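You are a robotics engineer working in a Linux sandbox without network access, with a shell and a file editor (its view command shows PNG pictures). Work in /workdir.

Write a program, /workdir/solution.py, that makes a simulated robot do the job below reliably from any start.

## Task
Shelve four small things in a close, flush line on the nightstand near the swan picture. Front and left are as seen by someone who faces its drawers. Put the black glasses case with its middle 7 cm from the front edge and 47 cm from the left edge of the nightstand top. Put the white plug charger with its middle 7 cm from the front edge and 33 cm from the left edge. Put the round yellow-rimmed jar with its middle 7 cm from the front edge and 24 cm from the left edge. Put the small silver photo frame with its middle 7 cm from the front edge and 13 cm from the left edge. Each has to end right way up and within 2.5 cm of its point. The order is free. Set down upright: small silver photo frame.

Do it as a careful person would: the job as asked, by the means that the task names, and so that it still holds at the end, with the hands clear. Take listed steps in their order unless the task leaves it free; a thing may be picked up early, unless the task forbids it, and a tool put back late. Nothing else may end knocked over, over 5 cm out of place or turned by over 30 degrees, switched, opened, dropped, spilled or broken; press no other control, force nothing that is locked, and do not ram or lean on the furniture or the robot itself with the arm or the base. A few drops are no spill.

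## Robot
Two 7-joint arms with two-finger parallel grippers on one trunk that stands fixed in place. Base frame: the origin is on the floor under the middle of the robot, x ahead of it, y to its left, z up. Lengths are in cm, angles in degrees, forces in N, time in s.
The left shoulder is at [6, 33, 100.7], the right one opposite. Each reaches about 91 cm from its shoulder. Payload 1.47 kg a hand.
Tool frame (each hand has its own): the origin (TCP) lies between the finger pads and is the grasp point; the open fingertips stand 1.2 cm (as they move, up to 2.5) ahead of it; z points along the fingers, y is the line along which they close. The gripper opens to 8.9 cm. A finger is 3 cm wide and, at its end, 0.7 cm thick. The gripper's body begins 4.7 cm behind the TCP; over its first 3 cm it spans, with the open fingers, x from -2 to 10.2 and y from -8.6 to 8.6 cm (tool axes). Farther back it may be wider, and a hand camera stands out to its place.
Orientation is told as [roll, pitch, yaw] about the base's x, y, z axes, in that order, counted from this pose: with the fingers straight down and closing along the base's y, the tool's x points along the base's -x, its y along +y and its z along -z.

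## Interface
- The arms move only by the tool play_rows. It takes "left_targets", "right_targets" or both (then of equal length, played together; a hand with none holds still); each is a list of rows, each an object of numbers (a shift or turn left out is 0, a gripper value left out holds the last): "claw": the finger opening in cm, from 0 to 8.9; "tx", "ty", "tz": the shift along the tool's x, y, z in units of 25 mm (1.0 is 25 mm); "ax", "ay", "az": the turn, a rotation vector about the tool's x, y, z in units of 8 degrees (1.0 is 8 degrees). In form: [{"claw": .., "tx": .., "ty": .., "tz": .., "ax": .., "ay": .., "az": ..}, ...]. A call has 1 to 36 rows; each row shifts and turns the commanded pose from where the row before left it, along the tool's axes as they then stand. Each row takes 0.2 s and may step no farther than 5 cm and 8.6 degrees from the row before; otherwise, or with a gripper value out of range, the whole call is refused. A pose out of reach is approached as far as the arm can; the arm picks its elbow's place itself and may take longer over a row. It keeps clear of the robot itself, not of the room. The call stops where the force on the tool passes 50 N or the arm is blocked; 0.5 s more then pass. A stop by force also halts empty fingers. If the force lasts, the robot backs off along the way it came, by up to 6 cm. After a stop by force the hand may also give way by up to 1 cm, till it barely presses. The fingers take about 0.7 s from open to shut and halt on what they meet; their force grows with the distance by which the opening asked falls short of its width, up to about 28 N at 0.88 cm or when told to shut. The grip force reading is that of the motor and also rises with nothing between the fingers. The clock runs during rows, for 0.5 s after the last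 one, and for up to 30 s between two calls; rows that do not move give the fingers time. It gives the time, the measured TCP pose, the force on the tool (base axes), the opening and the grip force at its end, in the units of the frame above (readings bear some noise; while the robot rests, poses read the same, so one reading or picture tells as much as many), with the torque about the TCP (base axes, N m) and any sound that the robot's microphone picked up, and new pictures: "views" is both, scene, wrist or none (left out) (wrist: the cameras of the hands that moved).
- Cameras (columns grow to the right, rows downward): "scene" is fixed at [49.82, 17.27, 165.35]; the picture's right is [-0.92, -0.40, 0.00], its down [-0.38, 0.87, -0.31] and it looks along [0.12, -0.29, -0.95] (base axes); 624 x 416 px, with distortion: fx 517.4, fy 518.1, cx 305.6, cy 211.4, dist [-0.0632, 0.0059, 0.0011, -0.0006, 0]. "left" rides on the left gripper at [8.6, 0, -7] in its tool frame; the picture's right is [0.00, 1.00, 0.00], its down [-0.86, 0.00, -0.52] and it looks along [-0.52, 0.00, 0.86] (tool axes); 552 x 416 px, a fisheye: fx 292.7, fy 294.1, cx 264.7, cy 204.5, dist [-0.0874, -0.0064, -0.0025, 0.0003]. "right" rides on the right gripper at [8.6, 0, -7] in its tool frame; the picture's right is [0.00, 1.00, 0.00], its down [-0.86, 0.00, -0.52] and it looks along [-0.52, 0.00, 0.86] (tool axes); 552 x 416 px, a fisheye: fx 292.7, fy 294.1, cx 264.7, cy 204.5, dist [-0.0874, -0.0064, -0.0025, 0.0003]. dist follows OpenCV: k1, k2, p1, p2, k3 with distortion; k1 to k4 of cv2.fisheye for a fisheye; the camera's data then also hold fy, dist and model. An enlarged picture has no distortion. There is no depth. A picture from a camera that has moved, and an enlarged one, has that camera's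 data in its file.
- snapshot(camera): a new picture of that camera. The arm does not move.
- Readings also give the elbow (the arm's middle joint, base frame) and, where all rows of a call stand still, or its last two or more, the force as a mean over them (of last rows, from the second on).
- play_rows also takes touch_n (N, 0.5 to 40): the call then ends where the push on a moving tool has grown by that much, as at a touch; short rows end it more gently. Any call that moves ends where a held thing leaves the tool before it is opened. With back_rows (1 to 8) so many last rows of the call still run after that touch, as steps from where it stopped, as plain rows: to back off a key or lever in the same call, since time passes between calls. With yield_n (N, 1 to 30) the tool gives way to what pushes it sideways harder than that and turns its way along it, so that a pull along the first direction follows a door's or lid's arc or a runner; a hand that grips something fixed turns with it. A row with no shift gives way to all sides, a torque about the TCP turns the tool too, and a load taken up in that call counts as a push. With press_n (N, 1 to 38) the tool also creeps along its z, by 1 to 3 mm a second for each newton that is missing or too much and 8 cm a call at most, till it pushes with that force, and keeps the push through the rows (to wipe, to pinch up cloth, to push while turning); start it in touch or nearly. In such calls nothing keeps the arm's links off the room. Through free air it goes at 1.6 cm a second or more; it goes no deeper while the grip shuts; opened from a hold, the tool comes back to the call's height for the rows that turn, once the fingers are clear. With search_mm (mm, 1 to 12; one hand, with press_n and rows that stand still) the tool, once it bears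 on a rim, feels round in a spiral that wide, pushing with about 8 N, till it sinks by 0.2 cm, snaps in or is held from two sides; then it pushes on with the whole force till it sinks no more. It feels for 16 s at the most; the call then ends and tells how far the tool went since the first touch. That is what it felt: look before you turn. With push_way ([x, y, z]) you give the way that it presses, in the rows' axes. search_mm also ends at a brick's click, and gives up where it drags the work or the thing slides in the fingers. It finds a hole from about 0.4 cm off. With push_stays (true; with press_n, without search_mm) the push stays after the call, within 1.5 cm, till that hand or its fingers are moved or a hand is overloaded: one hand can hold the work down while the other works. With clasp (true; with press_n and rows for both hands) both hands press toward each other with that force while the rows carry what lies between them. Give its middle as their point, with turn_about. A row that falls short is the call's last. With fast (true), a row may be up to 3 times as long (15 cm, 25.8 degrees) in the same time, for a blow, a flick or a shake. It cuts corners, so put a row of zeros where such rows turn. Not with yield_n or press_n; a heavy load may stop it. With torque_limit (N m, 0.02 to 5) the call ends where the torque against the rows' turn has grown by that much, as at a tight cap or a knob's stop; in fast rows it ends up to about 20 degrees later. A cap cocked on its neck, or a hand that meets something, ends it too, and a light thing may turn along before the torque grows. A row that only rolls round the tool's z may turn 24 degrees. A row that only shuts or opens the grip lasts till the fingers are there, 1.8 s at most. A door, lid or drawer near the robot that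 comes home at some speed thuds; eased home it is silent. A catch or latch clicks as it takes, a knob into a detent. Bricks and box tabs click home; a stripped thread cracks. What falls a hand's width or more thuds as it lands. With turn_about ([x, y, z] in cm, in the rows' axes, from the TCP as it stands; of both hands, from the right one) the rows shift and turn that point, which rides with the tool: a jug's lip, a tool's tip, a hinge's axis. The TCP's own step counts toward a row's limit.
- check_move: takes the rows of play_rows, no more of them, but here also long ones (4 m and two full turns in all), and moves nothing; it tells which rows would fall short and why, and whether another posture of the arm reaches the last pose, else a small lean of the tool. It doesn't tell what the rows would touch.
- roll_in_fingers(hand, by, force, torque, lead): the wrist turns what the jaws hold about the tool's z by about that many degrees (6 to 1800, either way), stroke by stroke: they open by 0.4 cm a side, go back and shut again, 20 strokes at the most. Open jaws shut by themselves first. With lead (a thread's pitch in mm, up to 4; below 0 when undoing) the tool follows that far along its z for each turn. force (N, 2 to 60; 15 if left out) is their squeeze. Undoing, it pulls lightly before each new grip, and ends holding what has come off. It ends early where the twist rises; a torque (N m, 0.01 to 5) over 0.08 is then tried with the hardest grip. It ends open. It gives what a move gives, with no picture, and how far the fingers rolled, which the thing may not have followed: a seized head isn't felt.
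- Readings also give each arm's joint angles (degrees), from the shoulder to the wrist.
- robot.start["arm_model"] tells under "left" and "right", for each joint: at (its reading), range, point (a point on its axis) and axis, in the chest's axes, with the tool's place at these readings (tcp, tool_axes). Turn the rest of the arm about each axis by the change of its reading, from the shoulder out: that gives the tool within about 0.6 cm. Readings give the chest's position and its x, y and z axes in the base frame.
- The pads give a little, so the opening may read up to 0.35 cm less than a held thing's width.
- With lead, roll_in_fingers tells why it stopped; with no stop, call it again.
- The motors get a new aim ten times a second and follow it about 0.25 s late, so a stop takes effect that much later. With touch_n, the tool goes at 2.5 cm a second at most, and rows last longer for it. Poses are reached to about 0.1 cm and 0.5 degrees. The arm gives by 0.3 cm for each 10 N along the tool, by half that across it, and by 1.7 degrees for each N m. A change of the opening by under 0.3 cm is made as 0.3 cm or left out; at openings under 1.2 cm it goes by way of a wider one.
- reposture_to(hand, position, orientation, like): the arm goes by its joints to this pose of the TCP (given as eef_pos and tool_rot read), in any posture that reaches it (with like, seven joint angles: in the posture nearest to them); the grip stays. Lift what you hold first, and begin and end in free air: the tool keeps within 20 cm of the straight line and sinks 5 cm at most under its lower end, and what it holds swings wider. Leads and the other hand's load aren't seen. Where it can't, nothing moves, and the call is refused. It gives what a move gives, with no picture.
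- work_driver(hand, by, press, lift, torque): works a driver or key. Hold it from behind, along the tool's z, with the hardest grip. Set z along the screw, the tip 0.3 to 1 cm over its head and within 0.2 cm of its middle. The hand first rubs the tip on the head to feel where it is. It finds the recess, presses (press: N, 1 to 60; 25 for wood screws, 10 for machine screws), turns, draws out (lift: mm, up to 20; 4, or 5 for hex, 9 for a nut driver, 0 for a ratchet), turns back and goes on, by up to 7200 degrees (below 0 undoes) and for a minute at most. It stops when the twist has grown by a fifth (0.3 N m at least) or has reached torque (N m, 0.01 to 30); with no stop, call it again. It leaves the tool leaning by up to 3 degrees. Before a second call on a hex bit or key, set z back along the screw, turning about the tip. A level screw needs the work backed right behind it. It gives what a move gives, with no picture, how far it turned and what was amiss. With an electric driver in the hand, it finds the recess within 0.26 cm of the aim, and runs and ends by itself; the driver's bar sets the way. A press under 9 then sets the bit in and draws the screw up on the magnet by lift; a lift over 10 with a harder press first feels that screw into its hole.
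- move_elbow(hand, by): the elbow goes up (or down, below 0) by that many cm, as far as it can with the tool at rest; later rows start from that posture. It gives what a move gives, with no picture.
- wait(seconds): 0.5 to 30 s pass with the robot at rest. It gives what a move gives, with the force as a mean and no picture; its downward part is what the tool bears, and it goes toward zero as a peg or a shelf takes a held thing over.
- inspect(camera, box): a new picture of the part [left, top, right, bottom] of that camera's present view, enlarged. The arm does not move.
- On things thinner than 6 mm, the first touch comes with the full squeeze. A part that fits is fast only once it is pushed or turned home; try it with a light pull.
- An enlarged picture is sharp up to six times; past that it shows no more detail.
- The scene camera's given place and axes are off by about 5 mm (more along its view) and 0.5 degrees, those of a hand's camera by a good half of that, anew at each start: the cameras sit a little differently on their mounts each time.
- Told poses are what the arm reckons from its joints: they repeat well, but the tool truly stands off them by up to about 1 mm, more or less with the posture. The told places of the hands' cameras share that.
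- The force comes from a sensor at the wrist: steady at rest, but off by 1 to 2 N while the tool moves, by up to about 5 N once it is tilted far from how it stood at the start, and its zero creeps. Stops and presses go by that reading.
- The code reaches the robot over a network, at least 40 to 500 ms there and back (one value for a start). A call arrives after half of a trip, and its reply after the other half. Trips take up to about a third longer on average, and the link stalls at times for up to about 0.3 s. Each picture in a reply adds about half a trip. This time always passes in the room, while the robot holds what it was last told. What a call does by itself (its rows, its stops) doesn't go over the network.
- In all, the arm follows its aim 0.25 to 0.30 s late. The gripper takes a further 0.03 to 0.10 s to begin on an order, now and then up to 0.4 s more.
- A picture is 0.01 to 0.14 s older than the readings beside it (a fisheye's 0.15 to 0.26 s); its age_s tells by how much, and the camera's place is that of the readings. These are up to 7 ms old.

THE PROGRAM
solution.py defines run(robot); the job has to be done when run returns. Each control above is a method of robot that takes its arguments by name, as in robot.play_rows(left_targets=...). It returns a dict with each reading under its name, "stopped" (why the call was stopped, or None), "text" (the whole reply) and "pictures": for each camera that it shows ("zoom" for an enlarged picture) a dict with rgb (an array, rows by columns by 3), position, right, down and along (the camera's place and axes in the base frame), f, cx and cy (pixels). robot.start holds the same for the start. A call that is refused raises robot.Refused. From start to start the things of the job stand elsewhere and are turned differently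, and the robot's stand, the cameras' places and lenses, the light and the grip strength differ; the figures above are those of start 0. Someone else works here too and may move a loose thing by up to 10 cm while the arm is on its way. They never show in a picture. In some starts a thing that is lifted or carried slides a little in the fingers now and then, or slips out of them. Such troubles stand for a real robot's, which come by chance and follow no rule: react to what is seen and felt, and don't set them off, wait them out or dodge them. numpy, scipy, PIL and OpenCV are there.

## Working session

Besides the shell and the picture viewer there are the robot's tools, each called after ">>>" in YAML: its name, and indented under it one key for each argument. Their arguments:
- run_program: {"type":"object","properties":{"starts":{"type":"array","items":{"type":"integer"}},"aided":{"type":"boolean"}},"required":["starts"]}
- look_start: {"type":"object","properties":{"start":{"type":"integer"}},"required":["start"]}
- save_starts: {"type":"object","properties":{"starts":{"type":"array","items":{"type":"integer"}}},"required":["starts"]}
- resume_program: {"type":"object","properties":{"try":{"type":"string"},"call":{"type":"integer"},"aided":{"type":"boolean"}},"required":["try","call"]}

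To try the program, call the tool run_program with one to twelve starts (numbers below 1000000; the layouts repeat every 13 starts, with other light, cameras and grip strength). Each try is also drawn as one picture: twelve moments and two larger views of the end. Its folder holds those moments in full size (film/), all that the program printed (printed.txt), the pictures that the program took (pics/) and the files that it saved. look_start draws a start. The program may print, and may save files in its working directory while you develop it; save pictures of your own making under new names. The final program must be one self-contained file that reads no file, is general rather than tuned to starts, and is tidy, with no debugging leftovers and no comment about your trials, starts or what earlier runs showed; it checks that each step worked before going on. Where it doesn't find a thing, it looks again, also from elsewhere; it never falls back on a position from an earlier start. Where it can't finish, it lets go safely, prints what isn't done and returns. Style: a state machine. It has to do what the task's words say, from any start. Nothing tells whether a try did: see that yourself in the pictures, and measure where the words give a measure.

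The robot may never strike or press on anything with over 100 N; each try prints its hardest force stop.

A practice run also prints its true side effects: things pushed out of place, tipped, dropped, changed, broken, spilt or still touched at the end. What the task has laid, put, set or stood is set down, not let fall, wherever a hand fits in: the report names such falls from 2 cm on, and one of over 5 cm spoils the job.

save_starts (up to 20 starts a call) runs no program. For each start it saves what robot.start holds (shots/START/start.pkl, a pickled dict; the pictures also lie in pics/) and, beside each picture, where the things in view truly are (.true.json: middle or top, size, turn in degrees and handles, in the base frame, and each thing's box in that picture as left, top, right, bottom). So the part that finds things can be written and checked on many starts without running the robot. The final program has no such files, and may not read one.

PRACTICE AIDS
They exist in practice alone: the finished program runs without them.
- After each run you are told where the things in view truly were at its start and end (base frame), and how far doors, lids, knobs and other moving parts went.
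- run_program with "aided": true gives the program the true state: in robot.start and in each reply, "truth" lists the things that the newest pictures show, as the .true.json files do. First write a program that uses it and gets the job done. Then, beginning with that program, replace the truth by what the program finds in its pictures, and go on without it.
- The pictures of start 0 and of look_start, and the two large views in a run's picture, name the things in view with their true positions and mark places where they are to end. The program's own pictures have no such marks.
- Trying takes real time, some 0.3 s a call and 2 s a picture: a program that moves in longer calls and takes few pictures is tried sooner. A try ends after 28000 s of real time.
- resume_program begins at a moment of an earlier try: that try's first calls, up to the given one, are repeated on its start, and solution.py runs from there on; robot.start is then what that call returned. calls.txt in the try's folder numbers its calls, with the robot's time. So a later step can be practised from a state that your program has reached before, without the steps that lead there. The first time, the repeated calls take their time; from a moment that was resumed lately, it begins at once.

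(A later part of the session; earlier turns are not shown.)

```bash
cd /workdir; cat dev/src/a_*.py dev/src/b_*.py
```

```text
"""Lines up four small things along the front edge of a nightstand.

A state machine surveys the top with the hand cameras, plans one move at a time
against a model of the room and the arms, carries it out with checks at each
step and surveys again, until every thing is seen upright on its point.

Lengths are in cm and angles in degrees. A pose is a 4 x 4 matrix in the base
frame. A stance is the tool's (x, y, z, yaw, lean about x, lean about y); its yaw
is not wrapped, so that it also tells which way round the wrist turns.
"""
import collections
import contextlib
import copy
import itertools
from dataclasses import dataclass, field

import cv2
import numpy as np
from scipy.spatial.transform import Rotation

# ------------------------------------------------------------------ geometry

FINGERS_DOWN = np.diag([-1.0, 1.0, -1.0])


def unit(vectors):
    return vectors / np.maximum(np.linalg.norm(vectors, axis=-1, keepdims=True), 1e-9)


def wrap(angle, period=360.0):
    return (angle + period / 2) % period - period / 2


def spread(low, high, count):
    """The middles of so many equal parts of a range."""
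    return low + (np.arange(count) + 0.5) * (high - low) / max(count, 1)


def rotation(vectors):
    """Matrices of rotation vectors that are given in degrees."""
    vectors = np.asarray(vectors, float)
    flat = Rotation.from_rotvec(vectors.reshape(-1, 3), degrees=True).as_matrix()
    return flat.reshape(vectors.shape[:-1] + (3, 3))


def about(axis, angles):
    """Rotations about axis number 0, 1 or 2."""
    return rotation(np.multiply.outer(angles, np.eye(3)[axis]))


def pose_of(position=(0, 0, 0), turn=np.eye(3)):
    position, turn = np.asarray(position, float), np.asarray(turn, float)
    pose = np.zeros(np.broadcast_shapes(position.shape[:-1], turn.shape[:-2]) + (4, 4))
    pose[..., :3, :3], pose[..., :3, 3], pose[..., 3, 3] = turn, position, 1
    return pose


def carry(pose, points):
    """Points that ride on the pose, in the frame that the pose is given in."""
    return points @ np.swapaxes(pose[..., :3, :3], -1, -2) + pose[..., None, :3, 3]


def apart(first, second):
    return np.linalg.norm(first[..., :2, 3] - second[..., :2, 3], axis=-1)


def lean_of(turn):
    """How far the fingers point away from straight down."""
    return np.degrees(np.arccos(np.clip(-turn[..., 2, 2], -1, 1)))


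def stance_pose(stance):
    stance = np.asarray(stance, float)
    lean = rotation(stance[..., [4, 5, 3]] * [1, 1, 0])
    return pose_of(stance[..., :3], about(2, stance[..., 3]) @ lean @ FINGERS_DOWN)


def stance_of(pose):
    turn = (pose[..., :3, :3] @ FINGERS_DOWN).reshape(-1, 3, 3)
    quat = Rotation.from_matrix(turn).as_quat()
    yaw = np.degrees(2 * np.arctan2(quat[:, 2], quat[:, 3])) % 360
    lean = Rotation.from_matrix(about(2, -yaw) @ turn).as_rotvec(degrees=True)
    angles = np.c_[yaw, lean[:, :2]].reshape(pose.shape[:-2] + (3,))
    return np.concatenate([pose[..., :3, 3], angles], -1)


def raised(stance, height):
    return stance + np.multiply.outer(height, np.eye(6)[2])


def backed(stance, distance):
    """The stance drawn back along the fingers."""
    shift = -distance * stance_pose(stance)[..., :3, 2]
    return stance + np.concatenate([shift, 0 * shift], -1)


def path_through(stances, step=2.0, turn=5.0):
    """Stances at small steps along straight legs."""
    path = [np.asarray(stances[0], float)[None]]
    for start, end in zip(stances, stances[1:]):
        change = np.subtract(end, start)
        count = max(np.linalg.norm(change[:3]) / step, np.linalg.norm(change[3:]) / turn)
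        if count > 1e-6:
            path.append(np.linspace(start, end, int(np.ceil(count)) + 1)[1:])
    return np.concatenate(path)


@dataclass
class Block:
    """A box whose upright corners are rounded by `corner`, and all edges by `edge`."""
    size: tuple
    pose: np.ndarray = field(default_factory=pose_of)
    corner: float = 0.0
    edge: float = 0.0

    def moved(self, pose):
        return Block(self.size, pose @ self.pose, self.corner, self.edge)

    def core(self):
        return np.divide(self.size, 2) - [self.corner, self.corner, self.edge]

    def distance(self, points):
        pose = self.pose.astype(points.dtype)
        x, y, z = np.moveaxis(np.abs((points - pose[:3, 3]) @ pose[:3, :3]), -1, 0)
        a, b, c = self.core().tolist()
        flat = self._outside(x - a, y - b) - (self.corner - self.edge)
        return self._outside(flat, z - c) - self.edge

    @staticmethod
    def _outside(a, b):
        return (np.sqrt(np.maximum(a, 0) ** 2 + np.maximum(b, 0) ** 2)
                + np.minimum(np.maximum(a, b), 0))

    def rim(self, count=16):
        """Points and outward directions round the block's waist, in its own frame."""
        angles = np.linspace(0, 2 * np.pi, count, endpoint=False) + np.pi / count
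        outward = np.c_[np.cos(angles), np.sin(angles), 0 * angles]
        return np.sign(outward) * self.core() + outward * self.corner, outward

    def outline(self, sides, run):
        """Points and outward directions along those sides of the waist, in runs of so many."""
        points, outward = [], []
        for side in sides:
            far, half = np.roll(self.core()[:2], side)
            along = spread(-half, half, run * (2 + int(half))) if half else []
            bend = spread(0, np.pi / 2, run * int(self.corner + 0.7))
            ways = np.array([(1, 0, 0)] * len(along) + [(np.cos(a), np.sin(a), 0) for a in bend])
            cores = np.array([(far, y, 0) for y in along] + [(far, half, 0)] * len(bend))
            points.append((cores + self.corner * ways) @ about(2, 90 * side).T)
            outward.append(ways @ about(2, 90 * side).T)
        return np.concatenate(points), np.concatenate(outward)

    def skin(self):
        """Points whose convex hull is the block."""
        waist, outward = self.rim(32 if self.corner > 1 else 12 if self.corner else 4)
        rings = []
        for angle in np.radians([5, 22, 40, 60, 90] if self.edge else [90]):
            ring = waist - outward * self.edge * (1 - np.cos(angle))
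            height = self.core()[2] + self.edge * np.sin(angle)
            rings += [ring + [0, 0, height], ring - [0, 0, height]]
        return carry(self.pose, np.concatenate(rings))

    def balls(self):
        """Balls (x, y, z, radius) that line the block from within."""
        radius = min(min(self.size) / 2, max(self.edge, 1.0))
        waist, outward = self.rim(12 if self.corner > radius else 4)
        ring = waist - outward * radius if self.corner > radius else (
            np.sign(outward) * (np.divide(self.size, 2) - radius))
        stances = np.c_[ring, 0 * ring][list(range(len(ring))) + [0]]
        ring = path_through(stances, step=max(1.6, radius))[1:, :3]
        reach = self.size[2] / 2 - radius
        heights = np.linspace(-reach, reach, int(reach) + 1 + (reach > 0.1))
        centres = carry(self.pose, np.concatenate([ring + [0, 0, z] for z in heights]))
        return np.c_[centres, np.full(len(centres), radius)]


def drum(diameter, height, middle):
    return Block((diameter, diameter, height), pose_of(middle), corner=diameter / 2)


def gap(centres, radii, obstacles):
    """The least room between sets of balls and obstacles given as (block, berth)."""
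    centres = centres.astype(np.float32)
    least = np.full(centres.shape[:-2], 99.0)
    for block, berth in obstacles:
        least = np.minimum(least, (block.distance(centres) - radii).min(-1) - berth)
    return least


def riding_gap(poses, balls, obstacles):
    return gap(carry(poses, balls[..., :3]), balls[..., 3], obstacles)


# ------------------------------------------------------- the things, the room

TOP_HEIGHT, TOP_DEPTH, TOP_WIDTH = 72.0, 46.0, 74.0
FULLY_OPEN = 8.9


@dataclass
class Hold:
    """A way to pinch a thing, in the thing's frame; the hand may swing about `across`."""
    spot: tuple          # lies midway between the pads
    across: tuple        # the line along which the fingers close
    width: float
    depth: float         # how far the fingertips may go past the spot
    entries: tuple       # choices of (opening, shift along `across`, twist, cost); the closing
                         # fingers push the thing by that shift and turn it by that twist
    cost: float = 0.0
    over_top: float = 0.55   # how near the fingertips may come to the top
    most_turn: float = 180   # how far it can tilt the thing without its pivoting in the fingers


@dataclass(eq=False)
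class Thing:
    """A rigid thing; its frame lies in its middle, with z up when it is right way up."""
    name: str
    blocks: list
    holds: list = ()
    point: tuple = ()    # where it belongs: from the front edge, from the left edge
    facings: tuple = ()  # choices of (yaw on the nightstand, cost) at that point
    berth: float = 0.0   # extra room that the hands leave it

    def __post_init__(self):
        self.skin = np.concatenate([block.skin() for block in self.blocks])
        self.balls = np.concatenate([block.balls() for block in self.blocks])

    def resting(self, x, y, turn):
        """Its pose on the top with that turn."""
        lowest = (self.skin @ np.swapaxes(turn, -1, -2))[..., 2].min(-1)
        return pose_of(np.stack(np.broadcast_arrays(x, y, TOP_HEIGHT - lowest), -1), turn)

    def obstacles(self, pose):
        return [(block.moved(pose), self.berth) for block in self.blocks]


def both_ways(opening, shift, twist, cost):
    return (opening, shift, twist, cost), (opening, -shift, -twist, cost)


def yaw_costs(cost_of):
    return tuple((yaw, cost_of(yaw)) for yaw in range(-180, 180, 15))


# The photo frame's plate leans back on a strut: x across, y up the plate, z out of its face.
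PLATE = pose_of((0, -1.41, 0), about(0, 78))
STRUT = pose_of((0, 1.12, -2.12), about(0, 115.5))

CASE = Thing(
    "glasses case", [Block((15.8, 6.0, 4.0), corner=2.9, edge=1.5), Block((4.0, 8.0, 0.4))],
    [Hold((x, 0, 0), (0, 1, 0), 5.9, 1.5,
          ((8.9, 0, 0, 0), (8.0, 0, 0, 1), *both_ways(7.4, 0.4, 0, 2.5)), 2 * (abs(x) - 4.8))
     for x in (-4.8, 4.8, -6.0, 6.0)]
    + [Hold((0, 0, 0), (0, 1, 0), 6.95, 1.5, ((8.9, 0, 0, 0),), 1)],
    point=(7, 47), facings=((90, 0), (-90, 0)))
CHARGER = Thing(
    "plug charger",
    [Block((4.4, 3.6, 2.4), pose_of((-0.95, 0, 0)), corner=0.8, edge=0.35),
     Block((1.9, 0.4, 0.4), pose_of((2.15, 0.93, 0))),
     Block((1.9, 0.4, 0.4), pose_of((2.15, -0.93, 0)))],
    [Hold((-0.95, 0, 0), (0, 1, 0), 3.6, 0.8, ((6.5, 0, 0, 0), (5.2, 0, 0, 1))),
     Hold((0, 0, 0), (1, 0, 0), 6.2, 0.8, ((8.6, 0, 0, 0), (7.6, 0, 0, 1)), 4)],
    point=(7, 33), facings=yaw_costs(lambda yaw: abs(wrap(yaw - 90, 180)) / 20))
JAR = Thing(
    "jar", [drum(7.2, 1.0, (0, 0, 2.15)), drum(6.4, 4.3, (0, 0, -0.5))],
    [Hold((0, 0, 2.15), about(2, yaw)[0], 7.2, 2.8, ((8.9, 0, 0, 0),))
     for yaw in range(0, 180, 20)],
    point=(7, 24), facings=yaw_costs(lambda yaw: 0))
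FRAME = Thing(
    "photo frame", [Block((8.5, 11.5, 0.8), PLATE), Block((2.6, 7.8, 0.4), STRUT)],
    [Hold(carry(PLATE, np.array([[x, 5.2, 0]]))[0], PLATE[:3, 2], 0.8, 2.8,
          ((4.6, 0, 0, 0), (3.2, 0, 0, 1.5), *both_ways(5.2, 0, 18, 3), *both_ways(6.2, 0, 35, 7)),
          abs(x))
     for x in (0, -2.2, 2.2)]
    + [Hold(carry(PLATE, np.array([[0, y, 0]]))[0], (1, 0, 0), 8.5, 1.5, ((8.9, 0, 0, 0),),
            20, over_top=0.2) for y in (-0.5, 2.5)]
    + [Hold(carry(STRUT, np.array([[0, -1.3, 0]]))[0], STRUT[:3, :3] @ about(1, skew)[0], 2.95, 1.2,
            ((5.6, 0, 0, 0),), 15 + abs(skew) / 5, most_turn=10) for skew in (0, -20, 20, -35, 35)],
    point=(7, 13), facings=yaw_costs(lambda yaw: abs(wrap(yaw + 90)) / 25), berth=0.4)
POT = Thing("glass pot", [Block((7.1, 7.1, 7.5), corner=3.55, edge=1.8)], berth=0.6)
ALBUM = Thing("album with the lamp",
              [Block((21.0, 29.0, 3.0)), drum(14.0, 18, (2, 0, 10)), drum(19.6, 21, (2, 0, 27))])

JOB = (CASE, CHARGER, JAR, FRAME)

# What surrounds the top, from its front left corner.
LEANING_PRINT = Block((10, 49, 100), pose_of((46.5, -45.5, 49), about(1, 6)))
WALLS = (Block((10, 200, 200), pose_of((52, 0, 0))), Block((200, 10, 200), pose_of((0, 41, 0))))


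def is_upright(pose):
    return pose[2, 2] > 0.96


def yaw_of(pose):
    return np.degrees(np.arctan2(pose[1, 0], pose[0, 0]))


@dataclass
class Room:
    """What is known: the top's front left corner (x to the back) and the things' poses."""
    corner: np.ndarray
    poses: dict = field(default_factory=dict)
    failed_picks: list = field(default_factory=list)   # poses of the tool

    def spot(self, from_front, from_left, height=0.0):
        local = np.stack(np.broadcast_arrays(from_front, -from_left, height), -1)
        return local @ self.corner[:3, :3].T + self.corner[:3, 3]

    def measure(self, position):
        """How far a position lies from the front edge and from the left edge."""
        local = (position - self.corner[:3, 3]) @ self.corner[:3, :3]
        return local[..., 0], -local[..., 1]

    def miss(self, thing):
        """How far the thing is from its point; infinite unless it is seen right way up."""
        pose = self.poses.get(thing)
        if pose is None or not is_upright(pose):
            return np.inf
        return np.hypot(*np.subtract(self.measure(pose[:3, 3]), thing.point))

    def top(self):
        slab = Block((TOP_DEPTH, TOP_WIDTH, 20), pose_of((TOP_DEPTH / 2, -TOP_WIDTH / 2, -10)))
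        return [(slab.moved(self.corner), 0.0)]

    def things(self, but=None):
        """What stands on the top, as pairs of a block and its berth."""
        return [obstacle for thing, pose in self.poses.items() if thing is not but
                for obstacle in thing.obstacles(pose)]

    def obstacles(self, but=None):
        surroundings = [(block.moved(self.corner), 0.8) for block in (LEANING_PRINT, *WALLS)]
        return surroundings + self.things(but)
```

```bash
cd /workdir; cat dev/src/d_*.py
```

```text
# -------------------------------------------------------------------- seeing

ABSENT = 0.3    # an edge with less contrast than this counts against a pose
SHARP = 0.15    # how far to each side of a sharp edge its shades are compared


class View:
    """An enlarged picture as logarithms of lightness, redness and yellowness."""
    BLURS = np.array([0.7, 1.2, 2.0, 3.4, 5.6])

    def __init__(self, picture):
        lens = np.array([[picture["f"], 0, picture["cx"]], [0, picture["f"], picture["cy"]],
                         [0, 0, 1]])
        self.f, self.eye = picture["f"], np.array(picture["position"], np.float32)
        self.matrix = np.float32(lens @ [picture[axis] for axis in ("right", "down", "along")])
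        mixes = np.float32([[1 / 3, 1 / 3, 1 / 3], [1, -1, 0], [0, 1, -1]])
        shades = np.log(picture["rgb"].astype(np.float32) + 5) @ mixes.T
        self.shades = [cv2.GaussianBlur(shades, (0, 0), blur) for blur in self.BLURS]
        self.cover = np.zeros(shades.shape[:2], np.float32)   # heights of what is accounted for

    def project(self, points):
        rays = (points.astype(np.float32) - self.eye) @ self.matrix.T
        return rays[..., :2] / np.maximum(rays[..., 2:], 0.01)

    def covered(self, blocks, height=None):
        """This view with blocks that hide whatever is lower than they are."""
        view = copy.copy(self)
        for points in (block.skin() for block in blocks):
            ahead = points[(points - self.eye) @ self.matrix[2] > 0.5]
            if len(ahead):
                mask = np.zeros(self.cover.shape, np.float32)
                hull = cv2.convexHull(np.rint(self.project(ahead)).astype(np.int32))
                cv2.fillConvexPoly(mask, hull, height or float(points[:, 2].max()))
                view.cover = np.maximum(view.cover, mask)
        return view

    def steps(self, inner, outer, reach):
        """By how much the shades at the inner points exceed the outer, and where both show."""
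        blur = 0.55 * reach * self.f / np.linalg.norm(inner[len(inner) // 2].mean(0) - self.eye)
        shades = self.shades[np.abs(np.log(self.BLURS / blur)).argmin()]
        found, shown = [], True
        for points in (inner, outer):
            pixels = self.project(points)
            found.append(cv2.remap(shades, pixels, None, cv2.INTER_LINEAR))
            cover = cv2.remap(self.cover, pixels, None, cv2.INTER_NEAREST, borderValue=999)
            shown = shown & (cover < points[..., 2])
        return found[0] - found[1], shown


# Cues: each turns the steps in shade across an outline into a contrast, of which 1 is clear.

def lighter(light, red, yellow):
    return light / 0.7


def whiter(light, red, yellow):
    return light - red


def yellower(light, red, yellow):
    return yellow / 0.5


def greyer(light, red, yellow):
    return -red / 0.2


def greyer_or_shaded(light, red, yellow):
    return np.maximum(-red / 0.15, np.abs(light) / 0.5)


def wooden(light, red, yellow):
    return (red - light / 4) / 0.35


def different(light, red, yellow):
    return np.sqrt((light / 0.3) ** 2 + (red / 0.15) ** 2 + (yellow / 0.2) ** 2)


@dataclass
class Patch:
    """A part of a thing whose outline shows with the contrast that its cue gives."""
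    block: Block
    cue: callable
    sides: tuple = (0, 1, 2, 3)   # those that count: +x, +y, -x, -y
    face: bool = False            # it lies on a surface, and shows only toward its z
    behind: Block = None          # a part of the same thing that may hide it
    run: int = 1                  # so many neighbouring points are averaged against the grain

    def __post_init__(self):
        self.waist, self.outward = np.float32(self.block.outline(self.sides, self.run))

    def contrast(self, poses, view, reach):
        """The contrast across points of the outline at these poses, and which points show."""
        block, up = self.block, np.float32([0, 0, 1])
        frames = np.float32(poses @ block.pose)
        rays = self.waist - (view.eye - frames[:, None, :3, 3]) @ frames[:, :3, :3]
        slope = -(rays * self.outward).sum(-1) / np.where(rays[..., 2] == 0, 1, rays[..., 2])
        normals = unit(self.outward + slope[..., None] * up)
        edge = (self.waist + block.edge * (normals - self.outward)
                + float(block.core()[2]) * np.sign(slope)[..., None] * up)
        inward = min(reach, min(block.size[:2]) / 2)
        if self.behind:
            view = view.covered([self.behind.moved(poses[0])])
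        steps, shown = view.steps(carry(frames, edge - inward * normals),
                                  carry(frames, edge + reach * normals), reach)
        if self.face:
            shown &= unit(rays)[..., 2] < -0.15
        steps = steps.reshape(len(poses), -1, self.run, 3).mean(2)
        shown = shown.reshape(len(poses), -1, self.run).all(2)
        return np.maximum(self.cue(*np.moveaxis(steps, -1, 0)), 0), shown

    def evidence(self, poses, view, reach, ceiling=1.0):
        """From 1 where all of the outline shows clearly to below 0 where it is missing."""
        contrast, shown = self.contrast(poses, view, reach)
        contrast = ceiling * np.tanh(contrast / ceiling)
        return ((contrast - ABSENT) * shown).mean(-1) / (1 - ABSENT)


def lattice(*ranges):
    """All points with coordinates from these (low, high, step) ranges."""
    axes = [spread(low, high, max(1, round((high - low) / step))) for low, high, step in ranges]
    return np.stack(np.meshgrid(*axes), -1).reshape(-1, len(axes))


def finger_block(opening, side, size):
    """A block that begins at a finger's tip and at its pad's face."""
    middle = (0, side * (opening + size[2]) / 2, fingertip(opening) - size[1] / 2)
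    return Block(size, pose_of(middle, about(0, 90)), corner=0.2)


def camera_error(view, tool, opening):
    """How far a hand's camera sits off its told place, as its view of the fingers shows."""
    patches = [Patch(finger_block(opening, side, (3.12, 3.2, 0.62)), different, sides=(0, 1, 2))
               for side in (-1, 1)]
    best = np.zeros(3)
    for span, step in (((0.9, 0.9, 1.5), 0.1), ((0.1, 0.1, 0.1), 0.025)):
        shifts = best + lattice(*[(-half, half, step) for half in span])
        scores = sum(patch.evidence(tool @ pose_of(shifts), view, 0.05 + step / 2.5)
                     for patch in patches) / 2 - 0.03 * (shifts ** 2).sum(1)
        best = shifts[scores.argmax()]
    return -best, scores.max()


@dataclass
class Sighting:
    pose: np.ndarray
    score: float
    lead: float    # of this way round over the other

    def certainty(self):
        return min(self.score, self.lead + 0.1)


def best_of(sightings):
    return max(sightings, key=lambda sighting: sighting.score)


@dataclass
class Aspect:
    """How a thing looks when it rests in one attitude. The first patch is searched for; the
    others tell which way round the thing lies. A place is that patch's x, y and yaw."""
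    lying: np.ndarray
    patches: list
    grain: float           # of the search
    yaws: tuple = (0, 180)

    def __post_init__(self):
        block = self.patches[0].block
        self.lying = pose_of(-(self.lying @ block.pose)[:3, 3] * [1, 1, 0]) @ self.lying
        is_round = block.core()[:2].max() == 0
        self.swing = 0 if is_round else np.degrees(2 / max(block.size[:2]))   # degrees per cm

    def pose(self, place):
        return pose_of(place * [1, 1, 0], about(2, place[..., 2])) @ self.lying

    def place(self, pose):
        shift = pose @ np.linalg.inv(self.lying)
        return np.r_[shift[:2, 3], yaw_of(shift)]

    def candidates(self, spots, views, count):
        """The likeliest places at these spots, apart from each other."""
        yaws = lattice((*self.yaws, 1.3 * self.grain * self.swing or 360))
        places = np.stack([np.c_[spots, np.full(len(spots), yaw)] for yaw, in yaws])
        scores = np.concatenate([
            sum(self.patches[0].evidence(poses, view, self.grain) for view in views)
            for poses in self.pose(places)])
        places, found = places.reshape(-1, 3), []
        for _ in range(count):
            found.append(places[scores.argmax()])
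            scores[np.linalg.norm(places[:, :2] - found[-1][:2], axis=1) < 3] = -np.inf
        return found

    def around(self, place, span, step):
        turn_step = step if self.swing else 2 * span
        return place + lattice(*[(-span, span, step)] * 2, (-span, span, turn_step)) * [
            1, 1, self.swing]

    def fit(self, place, views):
        """The place nearby at which the outline fits the views best."""
        for share in (1, 1, 0.5, 0.5, 0.25):
            step = share * self.grain / 2
            places = self.around(place, 1.5 * step, step)
            place = places[sum(self.patches[0].evidence(self.pose(places), view, step + 0.2, 2.5)
                               for view in views).argmax()]
        return place

    def polish(self, place, views):
        """The same by the sharp edges alone, which shading and shadows do not mislead."""
        sharp = Patch(self.patches[0].block, different, self.patches[0].sides, run=5)
        for span, step in ((0.9, 0.16), (0.125, 0.05)):
            places = self.around(place, span, step)
            poses = self.pose(places)
            place = places[sum(sharp.evidence(poses, view, SHARP, 4.0)
                               + self.patches[0].evidence(poses, view, 0.25, 2.5) / 2
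                               for view in views).argmax()]
        return place

    def sighting(self, place, views):
        """What the views say for the place, and for the better way round there."""
        ways = self.pose(place + [[0, 0, 0], [0, 0, 180]])
        scores = np.array([[[patch.evidence(way[None], view, 0.3)[0] for view in views]
                            for patch in self.patches] for way in ways]).mean(-1)
        details = scores[:, 1:].sum(1)
        return Sighting(ways[details.argmax()], scores[0, 0] + details.max() / 2,
                        np.ptp(details) if self.patches[1:] else np.inf)

    def search(self, room, fronts, lefts, views):
        """The best sighting within these ranges from the front edge and the left edge."""
        spots = room.spot(*lattice((*fronts, self.grain), (*lefts, self.grain)).T)[:, :2]
        return best_of(self.sighting(self.polish(self.fit(place, views), views), views)
                       for place in self.candidates(spots, views, 3))


def standing(thing):
    return thing.resting(0, 0, np.eye(3))


def on_plate(size, spot, tilt=0):
    return Block(size, PLATE @ pose_of(spot, about(0, tilt)))


def frame_on_back(yaws):
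    rim = Patch(on_plate((8.5, 11.5, 0), (0, 0, 0.4)), whiter)
    return Aspect(FRAME.resting(0, 0, about(0, -104)), [rim], 0.7, yaws)


def frame_on_side(side):
    edge = Block((11.5, 0.85, 0.6), PLATE @ pose_of((side * 3.95, 0, 0), about(2, -90 * side) @ about(0, -90)))
    rim = Patch(on_plate((1.0, 11.5, 0), (-side * 3.75, 0, 0.4)), whiter, sides=(0, 2), face=True)
    turn = about(0, 62) @ about(2, 90 * side) @ PLATE[:3, :3].T
    return Aspect(FRAME.resting(0, 0, turn), [Patch(edge, whiter), rim, STRUT_PATCH], 0.55)


STRUT_PATCH = Patch(Block((2.9, 5.0, 0.3), STRUT @ pose_of((0, -1.4, 0))), greyer, sides=(0, 2, 3),
                    behind=FRAME.blocks[0])
FRAME_UPRIGHT = Aspect(standing(FRAME), [
    Patch(on_plate((8.5, 0.85, 0.6), (0, 5.45, 0), -90), whiter),
    Patch(on_plate((8.5, 1.0, 0), (0, -5.25, 0.4)), whiter, sides=(1, 3), face=True),
    STRUT_PATCH], 0.55)
FRAME_ON_FACE = Aspect(FRAME.resting(0, 0, about(0, 102)), [
    Patch(FRAME.blocks[0], greyer),
    Patch(Block((3.1, 2.6, 0.3), STRUT @ pose_of((0, -2.6, 0))), different, sides=(0, 2, 3))], 0.9)
TOP = Aspect(pose_of((0, 0, TOP_HEIGHT)), [Patch(
    Block((TOP_DEPTH, TOP_WIDTH, 0), pose_of((TOP_DEPTH / 2 - 0.1, -TOP_WIDTH / 2 - 0.5, 0))),
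    wooden, sides=(1, 2))], 1.5, (-20, 20))
ASPECTS = {    # in the order of the search; what has been found hides what lies behind it
    ALBUM: [Aspect(standing(ALBUM), [
        Patch(Block((21, 29, 0), pose_of((0, 0, 1.5))), lighter, sides=(1, 2))], 1.2, (-20, 20))],
    JAR: [Aspect(standing(JAR), [Patch(JAR.blocks[0], yellower)], 0.7)],
    FRAME: [FRAME_UPRIGHT, FRAME_ON_FACE, frame_on_back((0, 180)), frame_on_back((180, 360)),
            frame_on_side(-1), frame_on_side(1)],
    CHARGER: [Aspect(standing(CHARGER), [Patch(CHARGER.blocks[0], whiter)] + [
        Patch(Block((1.4, 0.3, 0.3), pose_of((2.3, y, 0))), whiter, sides=(1, 3))
        for y in (-0.93, 0.93)], 0.7)],
    POT: [Aspect(standing(POT), [Patch(POT.blocks[0], whiter)], 0.7)],
    CASE: [Aspect(standing(CASE), [Patch(CASE.blocks[0], greyer_or_shaded)], 0.9)],
}

SURE, LIKELY = 0.38, 0.28    # certainties: to stop looking at, and to accept after all looks


def find_top(room, views, span):
    """A sighting of the top's corner within that span of where the room has it, or None."""
    fronts, lefts = (np.array([-span, span]) + size / 2 for size in (TOP_DEPTH, TOP_WIDTH))
    sighting = TOP.search(room, fronts, lefts, views)
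    return sighting if sighting.score > 0.18 else None


def find_things(room, views, earlier):
    """The earlier sightings, improved by these views where they are missing or unsure."""
    found = {thing: seen for thing, seen in earlier.items() if seen.certainty() > SURE}
    hiding = [block.moved(seen.pose) for thing, seen in found.items() for block in thing.blocks]
    behind = [LEANING_PRINT.moved(room.corner)]
    views = [view.covered(behind, TOP_HEIGHT + 6).covered(hiding) for view in views]
    for thing, aspects in ASPECTS.items():
        if thing in found:
            continue
        seen = best_of(aspect.search(room, (-1, 42), (-1, 68), views) for aspect in aspects)
        if thing in earlier and earlier[thing].certainty() > seen.certainty():
            seen = earlier[thing]
        if seen.score > LIKELY:
            found[thing] = seen
            hiding = [block.moved(seen.pose) for block in thing.blocks]
            views = [view.covered(hiding) for view in views]
    return found


def presence(thing, room, view):
    """How well, from 0 to 1, a close view shows all sides of the thing where the room has it,
    and the small shift at which it does."""
    view = view.covered([block for block, _ in room.things(but=thing)])
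    patch, pose = Patch(thing.blocks[0], different, run=5), room.poses[thing]
    aspect = Aspect(pose, [patch], 0)
    poses = aspect.pose(aspect.around(aspect.place(pose), 0.55, 0.1))
    contrast, shown = patch.contrast(poses, view, SHARP)
    best = ((np.tanh(contrast) - ABSENT) * shown).mean(1).argmax()
    contrast, shown = np.tanh(contrast[best]), shown[best]
    facing = patch.outward.reshape(-1, patch.run, 3).mean(1) @ about(2, np.arange(4) * 90)[:, 0].T
    weights = np.maximum(facing, 0) ** 2 * shown[:, None]
    sides = (contrast @ weights + 0.6) / (weights.sum(0) + 1)
    mean = contrast @ shown / max(shown.sum(), 1)
    return min(mean, 2 * sides.min()), poses[best, :3, 3] - pose[:3, 3]
```

```bash
cd /workdir; cat dev/src/c_*.py dev/src/e_*.py
```

```text
# ------------------------------------------------------------ hands and arms

HANDS = ("left", "right")
CAMERA_SPOT = np.array([8.6, 0.0, -7.0])


def fingertip(opening):
    """How far the fingertips stand ahead of the TCP; their linkage swings them forward."""
    return np.sqrt(5.5 ** 2 - (3.55 - (FULLY_OPEN - opening) / 2) ** 2) - 3.0


FINGER_BALLS = np.array(    # x, y from the pad's face, z from the tip, radius
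    [(x, 0.35, z, 0.35) for x in (-1.15, 0, 1.15) for z in (-0.35, -1.1)]
    + [(x, 0.6, z, 0.6) for x in (-0.9, 0.9) for z in (-2.1, -3.1, -4.1)]
    + [(-0.6, 0.9, -5.4, 1.0), (0.6, 0.9, -5.4, 1.0), (0, 2.0, -7.0, 1.2), (0, 3.1, -8.5, 1.2)])
PALM_BALLS = np.array(
    [(x, y, -5.6, 0.9) for x in (-1.1, 1.1) for y in (-4.5, -2.2, 0, 2.2, 4.5)]
    + [(0, y, -8.2, 2.8) for y in (-3.0, 0, 3.0)]
    + [(0, -2, -12, 3.6), (0, 2, -12, 3.6), (0, 0, -16, 4.3), (0, 4.3, -16.5, 1.3),
       (0, 0, -20, 4.3), (0, 0, -25, 4.5), (-4.4, 0, -9.6, 2.3), (-4.4, 0, -12, 2.3),
       (5, 0, -11.3, 1.0), (7, 0, -9.8, 1.0), (8.9, 0, -7.8, 2.4)])


def hand_balls(opening):
    """Balls that make up the hand at these openings, in the tool's frame."""
    opening = np.asarray(opening, float)[..., None, None]
    finger = FINGER_BALLS + opening / 2 * np.eye(4)[1] + fingertip(opening) * np.eye(4)[2]
    palm = np.broadcast_to(PALM_BALLS, finger.shape[:-2] + PALM_BALLS.shape)
    return np.concatenate([finger, finger * [1, -1, 1, 1], palm], -2)


class Arm:
    """Foretells an arm's postures: it follows the tool with the least joint motion."""
    LIMB_RADII = np.array([6.5, 6.5, 7.0, 5.5, 5.0, 5.0, 5.0, 5.0, 5.0, 4.5])

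    def __init__(self, hand, start):
        model = start["arm_model"][hand]
        chest = pose_of(start["chest position"], np.transpose(start["chest axes"]))
        self.hand = hand
        self.zero = np.array(model["at"])
        self.low, self.high = np.transpose(model["range"])
        self.points = carry(chest, np.array(model["point"]))
        self.axes = unit(np.array(model["axis"]) @ chest[:3, :3].T)
        tool_turn = Rotation.from_matrix(np.transpose(model["tool_axes"])).as_matrix()
        self.tool = chest @ pose_of(model["tcp"], tool_turn)
        self.shoulder = self.points[0]
        self.park = np.r_[self.shoulder + [30, -np.sign(self.shoulder[1]) * 5, 3], 180, 0, 0]
        self.other_hand = (drum(20, 44, self.park[:3] * [1, -1, 1] + [2, 0, 19]), 0.0)
        elbow_up = np.array([0.0, -30, 0, 135, 0, 75, 0])
        self.park_joints = self.follow(elbow_up, np.tile(self.park, (12, 1)))[0][-1]

    def frames(self, joints):
        """The joints' points and axes and the tool's pose at these joint angles."""
        turns = rotation((joints - self.zero)[..., None] * self.axes)
        shifts = self.points - (turns @ self.points[..., None])[..., 0]
        steps = pose_of(shifts, turns)
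        chain = [steps[..., 0, :, :]]
        for joint in range(1, 7):
            chain.append(chain[-1] @ steps[..., joint, :, :])
        chain = np.stack(chain, -3)
        points = (chain[..., :3, :3] @ self.points[..., None])[..., 0] + chain[..., :3, 3]
        axes = (chain[..., :3, :3] @ self.axes[..., None])[..., 0]
        return points, axes, chain[..., 6, :, :] @ self.tool

    def follow(self, joints, paths):
        """Joint angles along paths of stances, and where the tool keeps to them."""
        postures, kept = [], []
        for aim in np.moveaxis(stance_pose(paths), -3, 0):
            for _ in range(3):
                points, axes, tool = self.frames(joints)
                shift = aim[..., :3, 3] - tool[..., :3, 3]
                turn = np.cross(tool[..., :3, :3], aim[..., :3, :3], axis=-2).sum(-1) / 2
                levers = np.cross(axes, tool[..., None, :3, 3] - points)
                rates = np.concatenate([levers / 100, axes], -1)
                error = np.concatenate([shift / 100, turn], -1)[..., None]
                damped = np.swapaxes(rates, -1, -2) @ rates + 1e-4 * np.eye(6)
                change = np.degrees(rates @ np.linalg.solve(damped, error))[..., 0]
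                joints = joints + np.clip(change, -30, 30)
            postures.append(joints)
            kept.append(np.linalg.norm(error[..., 0], axis=-1) < 0.004)
        return np.stack(postures, -2), np.stack(kept, -1)

    def limb_centres(self, joints):
        points, axes, _ = self.frames(joints)
        elbow, wrist = points[..., 3, :], points[..., 4, :]
        forearm = unit(wrist - elbow)
        return np.stack(
            [(self.shoulder + elbow) / 2, points[..., 2, :], elbow]
            + [wrist - forearm * back for back in (24, 16, 8, 0)]
            + [wrist + axes[..., 5, :] * side for side in (-4, 4)]
            + [(wrist + points[..., 6, :]) / 2], -2)

    def strain(self, joints, obstacles):
        """A cost that grows near joint limits, full stretch, a straight wrist and obstacles."""
        spare = np.minimum(joints - self.low, self.high - joints).min(-1)
        room = gap(self.limb_centres(joints), self.LIMB_RADII, [*obstacles, self.other_hand])
        return (penalty(spare, 7, 25, 2) + penalty(joints[..., 3], 38, 65, 4)
                + penalty(room, 0.8, 5, 6)
                + np.maximum(0, 12 - np.abs(joints[..., 5])) / 6
                + np.maximum(0, np.abs(joints[..., 4]) - 70) / 15)

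    def wound(self, stances):
        """The stances with the winding of the yaw that keeps the wrist in its range."""
        offset = stances[..., :2] - self.shoulder[:2]
        middle = 180 + np.degrees(np.arctan2(offset[..., 1], offset[..., 0]))
        stances = stances.copy()
        stances[..., 3] = middle + wrap(stances[..., 3] - middle)
        return stances

    def add_reach_cost(self, costs, stances, obstacles):
        """The costs plus the strain at the stances, when reached from the parking place."""
        costs, free = costs.copy(), np.isfinite(costs)
        if free.any():
            paths = np.linspace(self.park, stances[free], 7, axis=1)[:, [*range(1, 7), 6]]
            joints, kept = self.follow(np.tile(self.park_joints, (len(paths), 1)), paths)
            costs[free] += np.where(kept[:, -1], self.strain(joints[:, -1], obstacles), np.inf)
        return costs

    def trace(self, joints, path, obstacles):
        """The worst strain along a path of small steps, and the posture at its end."""
        postures, kept = self.follow(joints, path)
        if not kept[1:].all() or np.abs(np.diff(postures, axis=0)).max(initial=0) > 16:
            return np.inf, postures[-1]
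        strain = self.strain(postures, obstacles)
        return strain[np.isfinite(strain).argmax():].max(), postures[-1]


def penalty(value, least, ample, weight):
    """Nothing from `ample` on, `weight` at `least` and infinite below that."""
    share = np.maximum(ample - value, 0) / (ample - least)
    return np.where(value < least, np.inf, weight * share ** 2)


# ------------------------------------------------------------------ planning

STANDOFF = 8.0                               # of the hand before and after a hold
LEAST_ROOM = 0.25                            # between a hand and anything else
CARRY_HEIGHTS = (2.5, 4.3, 7.0, 10.0, 13.5)  # low first, so that a slip does little harm
STEEPEST_LEAN = 62.0                         # of the fingers; 20 more to turn a thing over


@dataclass
class Move:
    """One thing picked up and set down by one hand."""
    thing: Thing
    arm: Arm
    grip: np.ndarray     # the tool's pose in the thing's frame
    width: float
    opening: float
    pick: np.ndarray     # stance
    place: np.ndarray    # stance
    target: np.ndarray   # the thing's pose at the end
    cost: float
    way: list = None     # stances from the pick to over the place

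    def balls(self):
        """The hand and what it holds."""
        load = carry(np.linalg.inv(self.grip), self.thing.balls[:, :3])
        return np.r_[hand_balls(self.width), np.c_[load, self.thing.balls[:, 3]]]


def cheapest(costs):
    """The indices of the finite costs, cheapest first."""
    return np.argsort(costs, kind="stable")[:np.isfinite(costs).sum()]


def release_opening(width):
    return np.minimum(width + 2.6, FULLY_OPEN)


def grips_on(thing, pose, target):
    """Ways to take the thing that suit it both as it lies and as it is to be set down.

    Gives columns: the tool's pose in the thing's frame once it is held, the same before the
    fingers close, the width, the opening and the cost."""
    found = []
    swings = np.arange(-180, 180, 10.0)
    tilt = np.degrees(np.arccos(np.clip(pose[2, :3] @ target[2, :3], -1, 1)))
    holds = [hold for hold in thing.holds if tilt <= hold.most_turn]
    for hold, side in itertools.product(holds, (1, -1)):
        across, spot = side * np.array(hold.across, float), np.array(hold.spot, float)
        down = unit(across * across[2] - [0, 0, 1])
        along = rotation(np.outer(swings, across)) @ down
        turns = np.stack([np.cross(across, along), across + 0 * along, along], -1)
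        depths = np.full(len(swings), hold.depth)
        for lying in (pose, target):
            x, y, z = (lying[:3, :3] @ turns)[:, 2].T
            spare = (carry(lying, spot[None])[0, 2] - TOP_HEIGHT - hold.over_top
                     - 1.5 * np.abs(x) - (FULLY_OPEN / 2 + 0.7) * np.abs(y))
            steep = -z > np.cos(np.radians(STEEPEST_LEAN + 20 * (tilt > 45)))
            depths = np.where(steep, np.minimum(depths, spare / np.maximum(-z, 0.1)), -np.inf)
        for turn, depth in zip(turns[depths > -1.1], depths[depths > -1.1]):
            grip = pose_of(spot + turn[:, 2] * (depth - fingertip(hold.width)), turn)
            for opening, shift, twist, cost in hold.entries:
                twisted = rotation(pose[2, :3] * twist)
                entry = pose_of(spot - twisted @ spot + across * shift, twisted) @ grip
                found.append((grip, entry, hold.width, opening,
                              hold.cost + cost + 0.8 * (hold.depth - depth)))
    return [np.array(column) for column in zip(*found)]


def lane_cost(stances, opening, width, room, thing):
    """The cost of the hand's going straight in or out at these stances."""
    poses = stance_pose(np.stack([backed(stances, d) for d in np.linspace(0, STANDOFF, 6)]))
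    others = room.obstacles(but=thing)
    least = np.minimum(riding_gap(poses, hand_balls(opening), others).min(0),
                       riding_gap(poses[0], hand_balls(width), others))
    over_top = riding_gap(poses[0], hand_balls(width)[..., -len(PALM_BALLS):, :], room.top())
    return (penalty(least, LEAST_ROOM, 2.5, 8) + penalty(over_top, 0.7, 2, 2)
            + (lean_of(poses[0]) / 35) ** 2)


def find_route(arm, joints, start, end, room, balls):
    """The cheapest free path between two stances: (cost, stances, posture at the end)."""
    obstacles = room.obstacles() + room.top()
    height = max(start[2], end[2], TOP_HEIGHT + 21)
    best = (np.inf, None, None)
    for winding in (0, -360, 360):
        goal = end + np.eye(6)[3] * (start[3] + wrap(end[3] - start[3]) - end[3] + winding)
        if abs(goal[3] - start[3]) > 350 or np.isfinite(best[0]):
            continue
        high = [raised(start, height - start[2]), raised(goal, height - goal[2])]
        front = [np.r_[min(stance[0], arm.park[0] + 10), stance[1:]] for stance in high]
        turned = np.r_[high[0][:3], goal[3:]]
        for extra, vias in enumerate(([], high[1:], high, [high[0], turned, high[1]],
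                                      [high[0], front[1], high[1]], [high[0], front[0], high[1]])):
            path = path_through([start, *vias, goal])
            least = riding_gap(stance_pose(path), balls, obstacles)
            ends = min(least[0], least[-1])
            cost = 0.3 * extra + penalty(least.min(), min(1.0, ends - 0.1), 5, 10)
            if cost < best[0]:
                strain, posture = arm.trace(joints, path, obstacles)
                if cost + strain < best[0]:
                    best = (cost + strain, [*vias, goal], posture)
    return best


def find_way(move, joints, pick, room):
    """A low, free way for the held thing: (cost, stances, posture at the place)."""
    arm, place, balls = move.arm, move.place, move.balls()
    middle, obstacles = np.linalg.inv(move.grip)[:3, 3], room.obstacles(but=move.thing)
    fronts, lefts = np.meshgrid(np.arange(4.0, 34, 3), np.arange(5.0, 58, 4))
    spots = room.spot(fronts.ravel(), lefts.ravel())[:, :2]
    ends = carry(stance_pose([pick, place]), middle[None])[:, 0, :2]
    spots = np.r_[ends, ends.mean(0)[None], spots]
    lengths = np.linalg.norm(spots[:, None] - ends, axis=-1).sum(-1)
    order = np.argsort(lengths, kind="stable")[:70]
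    spots, lengths = spots[order], lengths[order]
    start_room = riding_gap(stance_pose([pick, place]), balls, obstacles).min()
    ample, least = 2.0, min(0.8, start_room - 0.1)
    best = (np.inf, None, None)
    for height in CARRY_HEIGHTS:
        lift_cost = 0.25 * height + 4 * (height > 5)
        first, last = raised(pick, height), raised(place, height)
        if riding_gap(stance_pose(path_through([first, last])), balls, room.top()).min() < 1.5:
            continue
        ways = []
        for shares in ((0.5, 0.5), (0, 1), (0, 0), (1, 1)):
            vias = np.tile([first + share * (last - first) for share in shares], (len(spots), 1, 1))
            vias[..., :2] += spots[:, None] - carry(stance_pose(vias), middle[None])[..., 0, :2]
            ways.append(np.concatenate([np.tile([pick, first], (len(spots), 1, 1)), vias,
                                        np.tile([last, place], (len(spots), 1, 1))], 1))
        ways = np.concatenate(ways)
        costs = lift_cost + np.tile(lengths - lengths[0], 4) / 15
        for count in (1, 6):
            ways, costs = ways[costs < best[0]], costs[costs < best[0]]
            samples = np.linspace(ways[:, 1:4], ways[:, 2:5], count + 1, axis=1)[:, 1:]
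            gaps = riding_gap(stance_pose(samples), balls, obstacles).min((1, 2), initial=99)
            rough = costs + penalty(gaps, least, ample, 5)
            ways, costs = ways[rough < best[0]], costs[rough < best[0]]
            rough = rough[rough < best[0]]
        for index in np.argsort(rough, kind="stable")[:6]:
            if rough[index] >= best[0]:
                break
            path = path_through(ways[index], step=1.0, turn=4.0)
            gaps = riding_gap(stance_pose(path), balls, obstacles)
            aloft = path[:, 2] >= min(first[2], last[2]) - 0.01
            cost = costs[index] + penalty(gaps[aloft].min(), least, ample, 5)
            if cost < best[0] and gaps.min() > min(LEAST_ROOM, least):
                strain, posture = arm.trace(joints, path_through(ways[index]), obstacles)
                if cost + strain / 2 < best[0]:
                    best = (cost + strain / 2, list(ways[index][:-1]), posture)
    return best


def pair_options(thing, targets, target_costs, room, arm):
    """Promising pairs of a grip and a target for one arm, as moves that lack their way."""
    pose, others = room.poses[thing], room.obstacles(but=thing)
    columns = grips_on(thing, pose, targets[0])
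    if not columns:
        return []
    grips, entries, widths, openings, costs = columns
    picks = arm.wound(stance_of(pose @ entries))
    itself = [(block, 0.0) for block in thing.blocks]
    costs = (costs + lane_cost(picks, openings, widths, room, thing)
             + penalty(riding_gap(entries, hand_balls(openings), itself), 0.1, 0.2, 0)
             + penalty(riding_gap(entries, PALM_BALLS, itself), 0.5, 1.5, 2))
    for failed in room.failed_picks:
        alike = np.abs((pose @ entries)[:, :3, 1] @ failed[:3, 1]) > 0.98
        costs += 4 * (alike & (apart(pose @ entries, failed) < 3))
    costs = arm.add_reach_cost(costs, picks, others)
    best_entries = {}
    for index in cheapest(costs):
        best_entries.setdefault(grips[index].tobytes(), index)
    chosen = np.array(list(best_entries.values())[:max(12, 1200 // len(targets))], int)
    g, t = (a.ravel() for a in np.meshgrid(chosen, np.arange(len(targets))))
    if not len(g):
        return []
    places = arm.wound(stance_of(targets[t] @ grips[g]))
    totals = (costs[g] + target_costs[t] + np.abs(places[:, 3] - picks[g, 3]) / 120
              + lane_cost(places, release_opening(widths[g]), widths[g], room, thing))
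    totals = arm.add_reach_cost(totals, places, others)
    options, uses = [], collections.Counter()
    for k in cheapest(totals):
        uses[g[k]] += 1
        if uses[g[k]] <= 3 and len(options) < 15:
            options.append(Move(thing, arm, grips[g[k]], widths[g[k]], openings[g[k]],
                                picks[g[k]], places[k], targets[t[k]], totals[k]))
    return options


def complete(move, room, joints, stance):
    """Gives the move its way, if the arm can do all of it from that posture."""
    arm, others = move.arm, room.obstacles(but=move.thing)
    hover = backed(move.pick, STANDOFF)
    _, route, joints = find_route(arm, joints, stance, hover, room, hand_balls(move.opening))
    if route is None:
        return False
    strain, joints = arm.trace(joints, path_through([hover, move.pick]), others)
    if not np.isfinite(strain):
        return False
    cost, move.way, joints = find_way(move, joints, move.pick, room)
    if move.way is None:
        return False
    move.cost += cost
    exit_path = path_through([move.place, backed(move.place, STANDOFF)])
    return np.isfinite(arm.trace(joints, exit_path, others)[0])


def plan_move(thing, targets, target_costs, room, starts):
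    """The cheapest move of the thing to one of the target poses, or None.

    `starts` maps each arm that may do it to its (joint angles, stance)."""
    room_there = riding_gap(targets, thing.balls, room.obstacles(but=thing))
    target_costs = target_costs + penalty(room_there, 0.5, 1.5, 3)
    free = np.isfinite(target_costs)
    if not free.any():
        return None
    options = [move for arm in starts
               for move in pair_options(thing, targets[free], target_costs[free], room, arm)]
    best = None
    for tried, move in enumerate(sorted(options, key=lambda option: option.cost)):
        if best and (tried > 7 or move.cost + 1.5 > best.cost):
            break
        if complete(move, room, *starts[move.arm]) and (not best or move.cost < best.cost):
            best = move
    return best


def goal_poses(thing, room):
    yaws, costs = np.transpose(thing.facings)
    x, y, _ = room.spot(*thing.point)
    return thing.resting(x, y, about(2, yaws + yaw_of(room.corner))), costs


def parking_poses(thing, room, attitude):
    """Poses in the middle of the top, clear of the line; a lying thing's head to the front."""
    fronts, lefts, yaws = (a.ravel() for a in np.meshgrid(
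        (15.0, 19.0), np.arange(6.0, 38, 6), np.arange(0.0, 360, 45)))
    fronts, lefts = np.r_[fronts, 7, 7], np.r_[lefts, 62, 62]
    spots, yaws = room.spot(fronts, lefts), np.r_[yaws, 90, -90] + yaw_of(room.corner)
    poses = thing.resting(spots[:, 0], spots[:, 1], about(2, yaws) @ attitude)
    line = [obstacle for other in JOB if other is not thing
            for obstacle in other.obstacles(goal_poses(other, room)[0][0])]
    costs = penalty(riding_gap(poses, thing.balls, line), 1.5, 5, 3) + (fronts - 7) / 4
    return poses, costs + np.abs(lefts - 26) / 15 + 4 * poses[:, 0, 2]


def after(room, move):
    return Room(room.corner, {**room.poses, move.thing: move.target}, room.failed_picks)


def plan_order(waiting, room, starts):
    """The cheapest run of moves that gets the most things straight to their points."""
    runs = {frozenset(): (0.0, [], room)}
    for _ in waiting:
        longer = {}
        for done, (cost, moves, state) in sorted(runs.items(), key=lambda run: run[1][0])[:3]:
            for thing in waiting:
                if thing in done:
                    continue
                move = plan_move(thing, *goal_poses(thing, state), state, starts)
                key = done | {thing}
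                if move and (key not in longer or cost + move.cost < longer[key][0]):
                    longer[key] = (cost + move.cost, moves + [move], after(state, move))
        if not longer:
            break
        runs = longer
    return min(runs.values(), key=lambda run: run[0])[1]


def plan_parking(waiting, room, starts):
    """A move to a free spot, if possible one after which a thing can go to its point."""
    chores = [(thing, np.eye(3)) for thing in waiting]
    chores += [(thing, room.poses[thing][:3, :3]) for thing in waiting
               if not is_upright(room.poses[thing])]
    chores += [(thing, np.eye(3)) for thing in JOB if thing in room.poses and thing not in waiting]
    fallback = None
    for thing, attitude in chores:
        targets, costs = parking_poses(thing, room, attitude)
        for _ in range(3):
            move = plan_move(thing, targets, costs, room, starts)
            if not move:
                break
            state = after(room, move)
            if any(plan_move(other, *goal_poses(other, state), state, starts) for other in waiting):
                return move
            fallback = fallback or (move if thing in waiting else None)
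            costs = costs + 10 * (np.abs(targets - move.target)[:, :2, :2].max((1, 2)) < 0.1)
    return fallback
```

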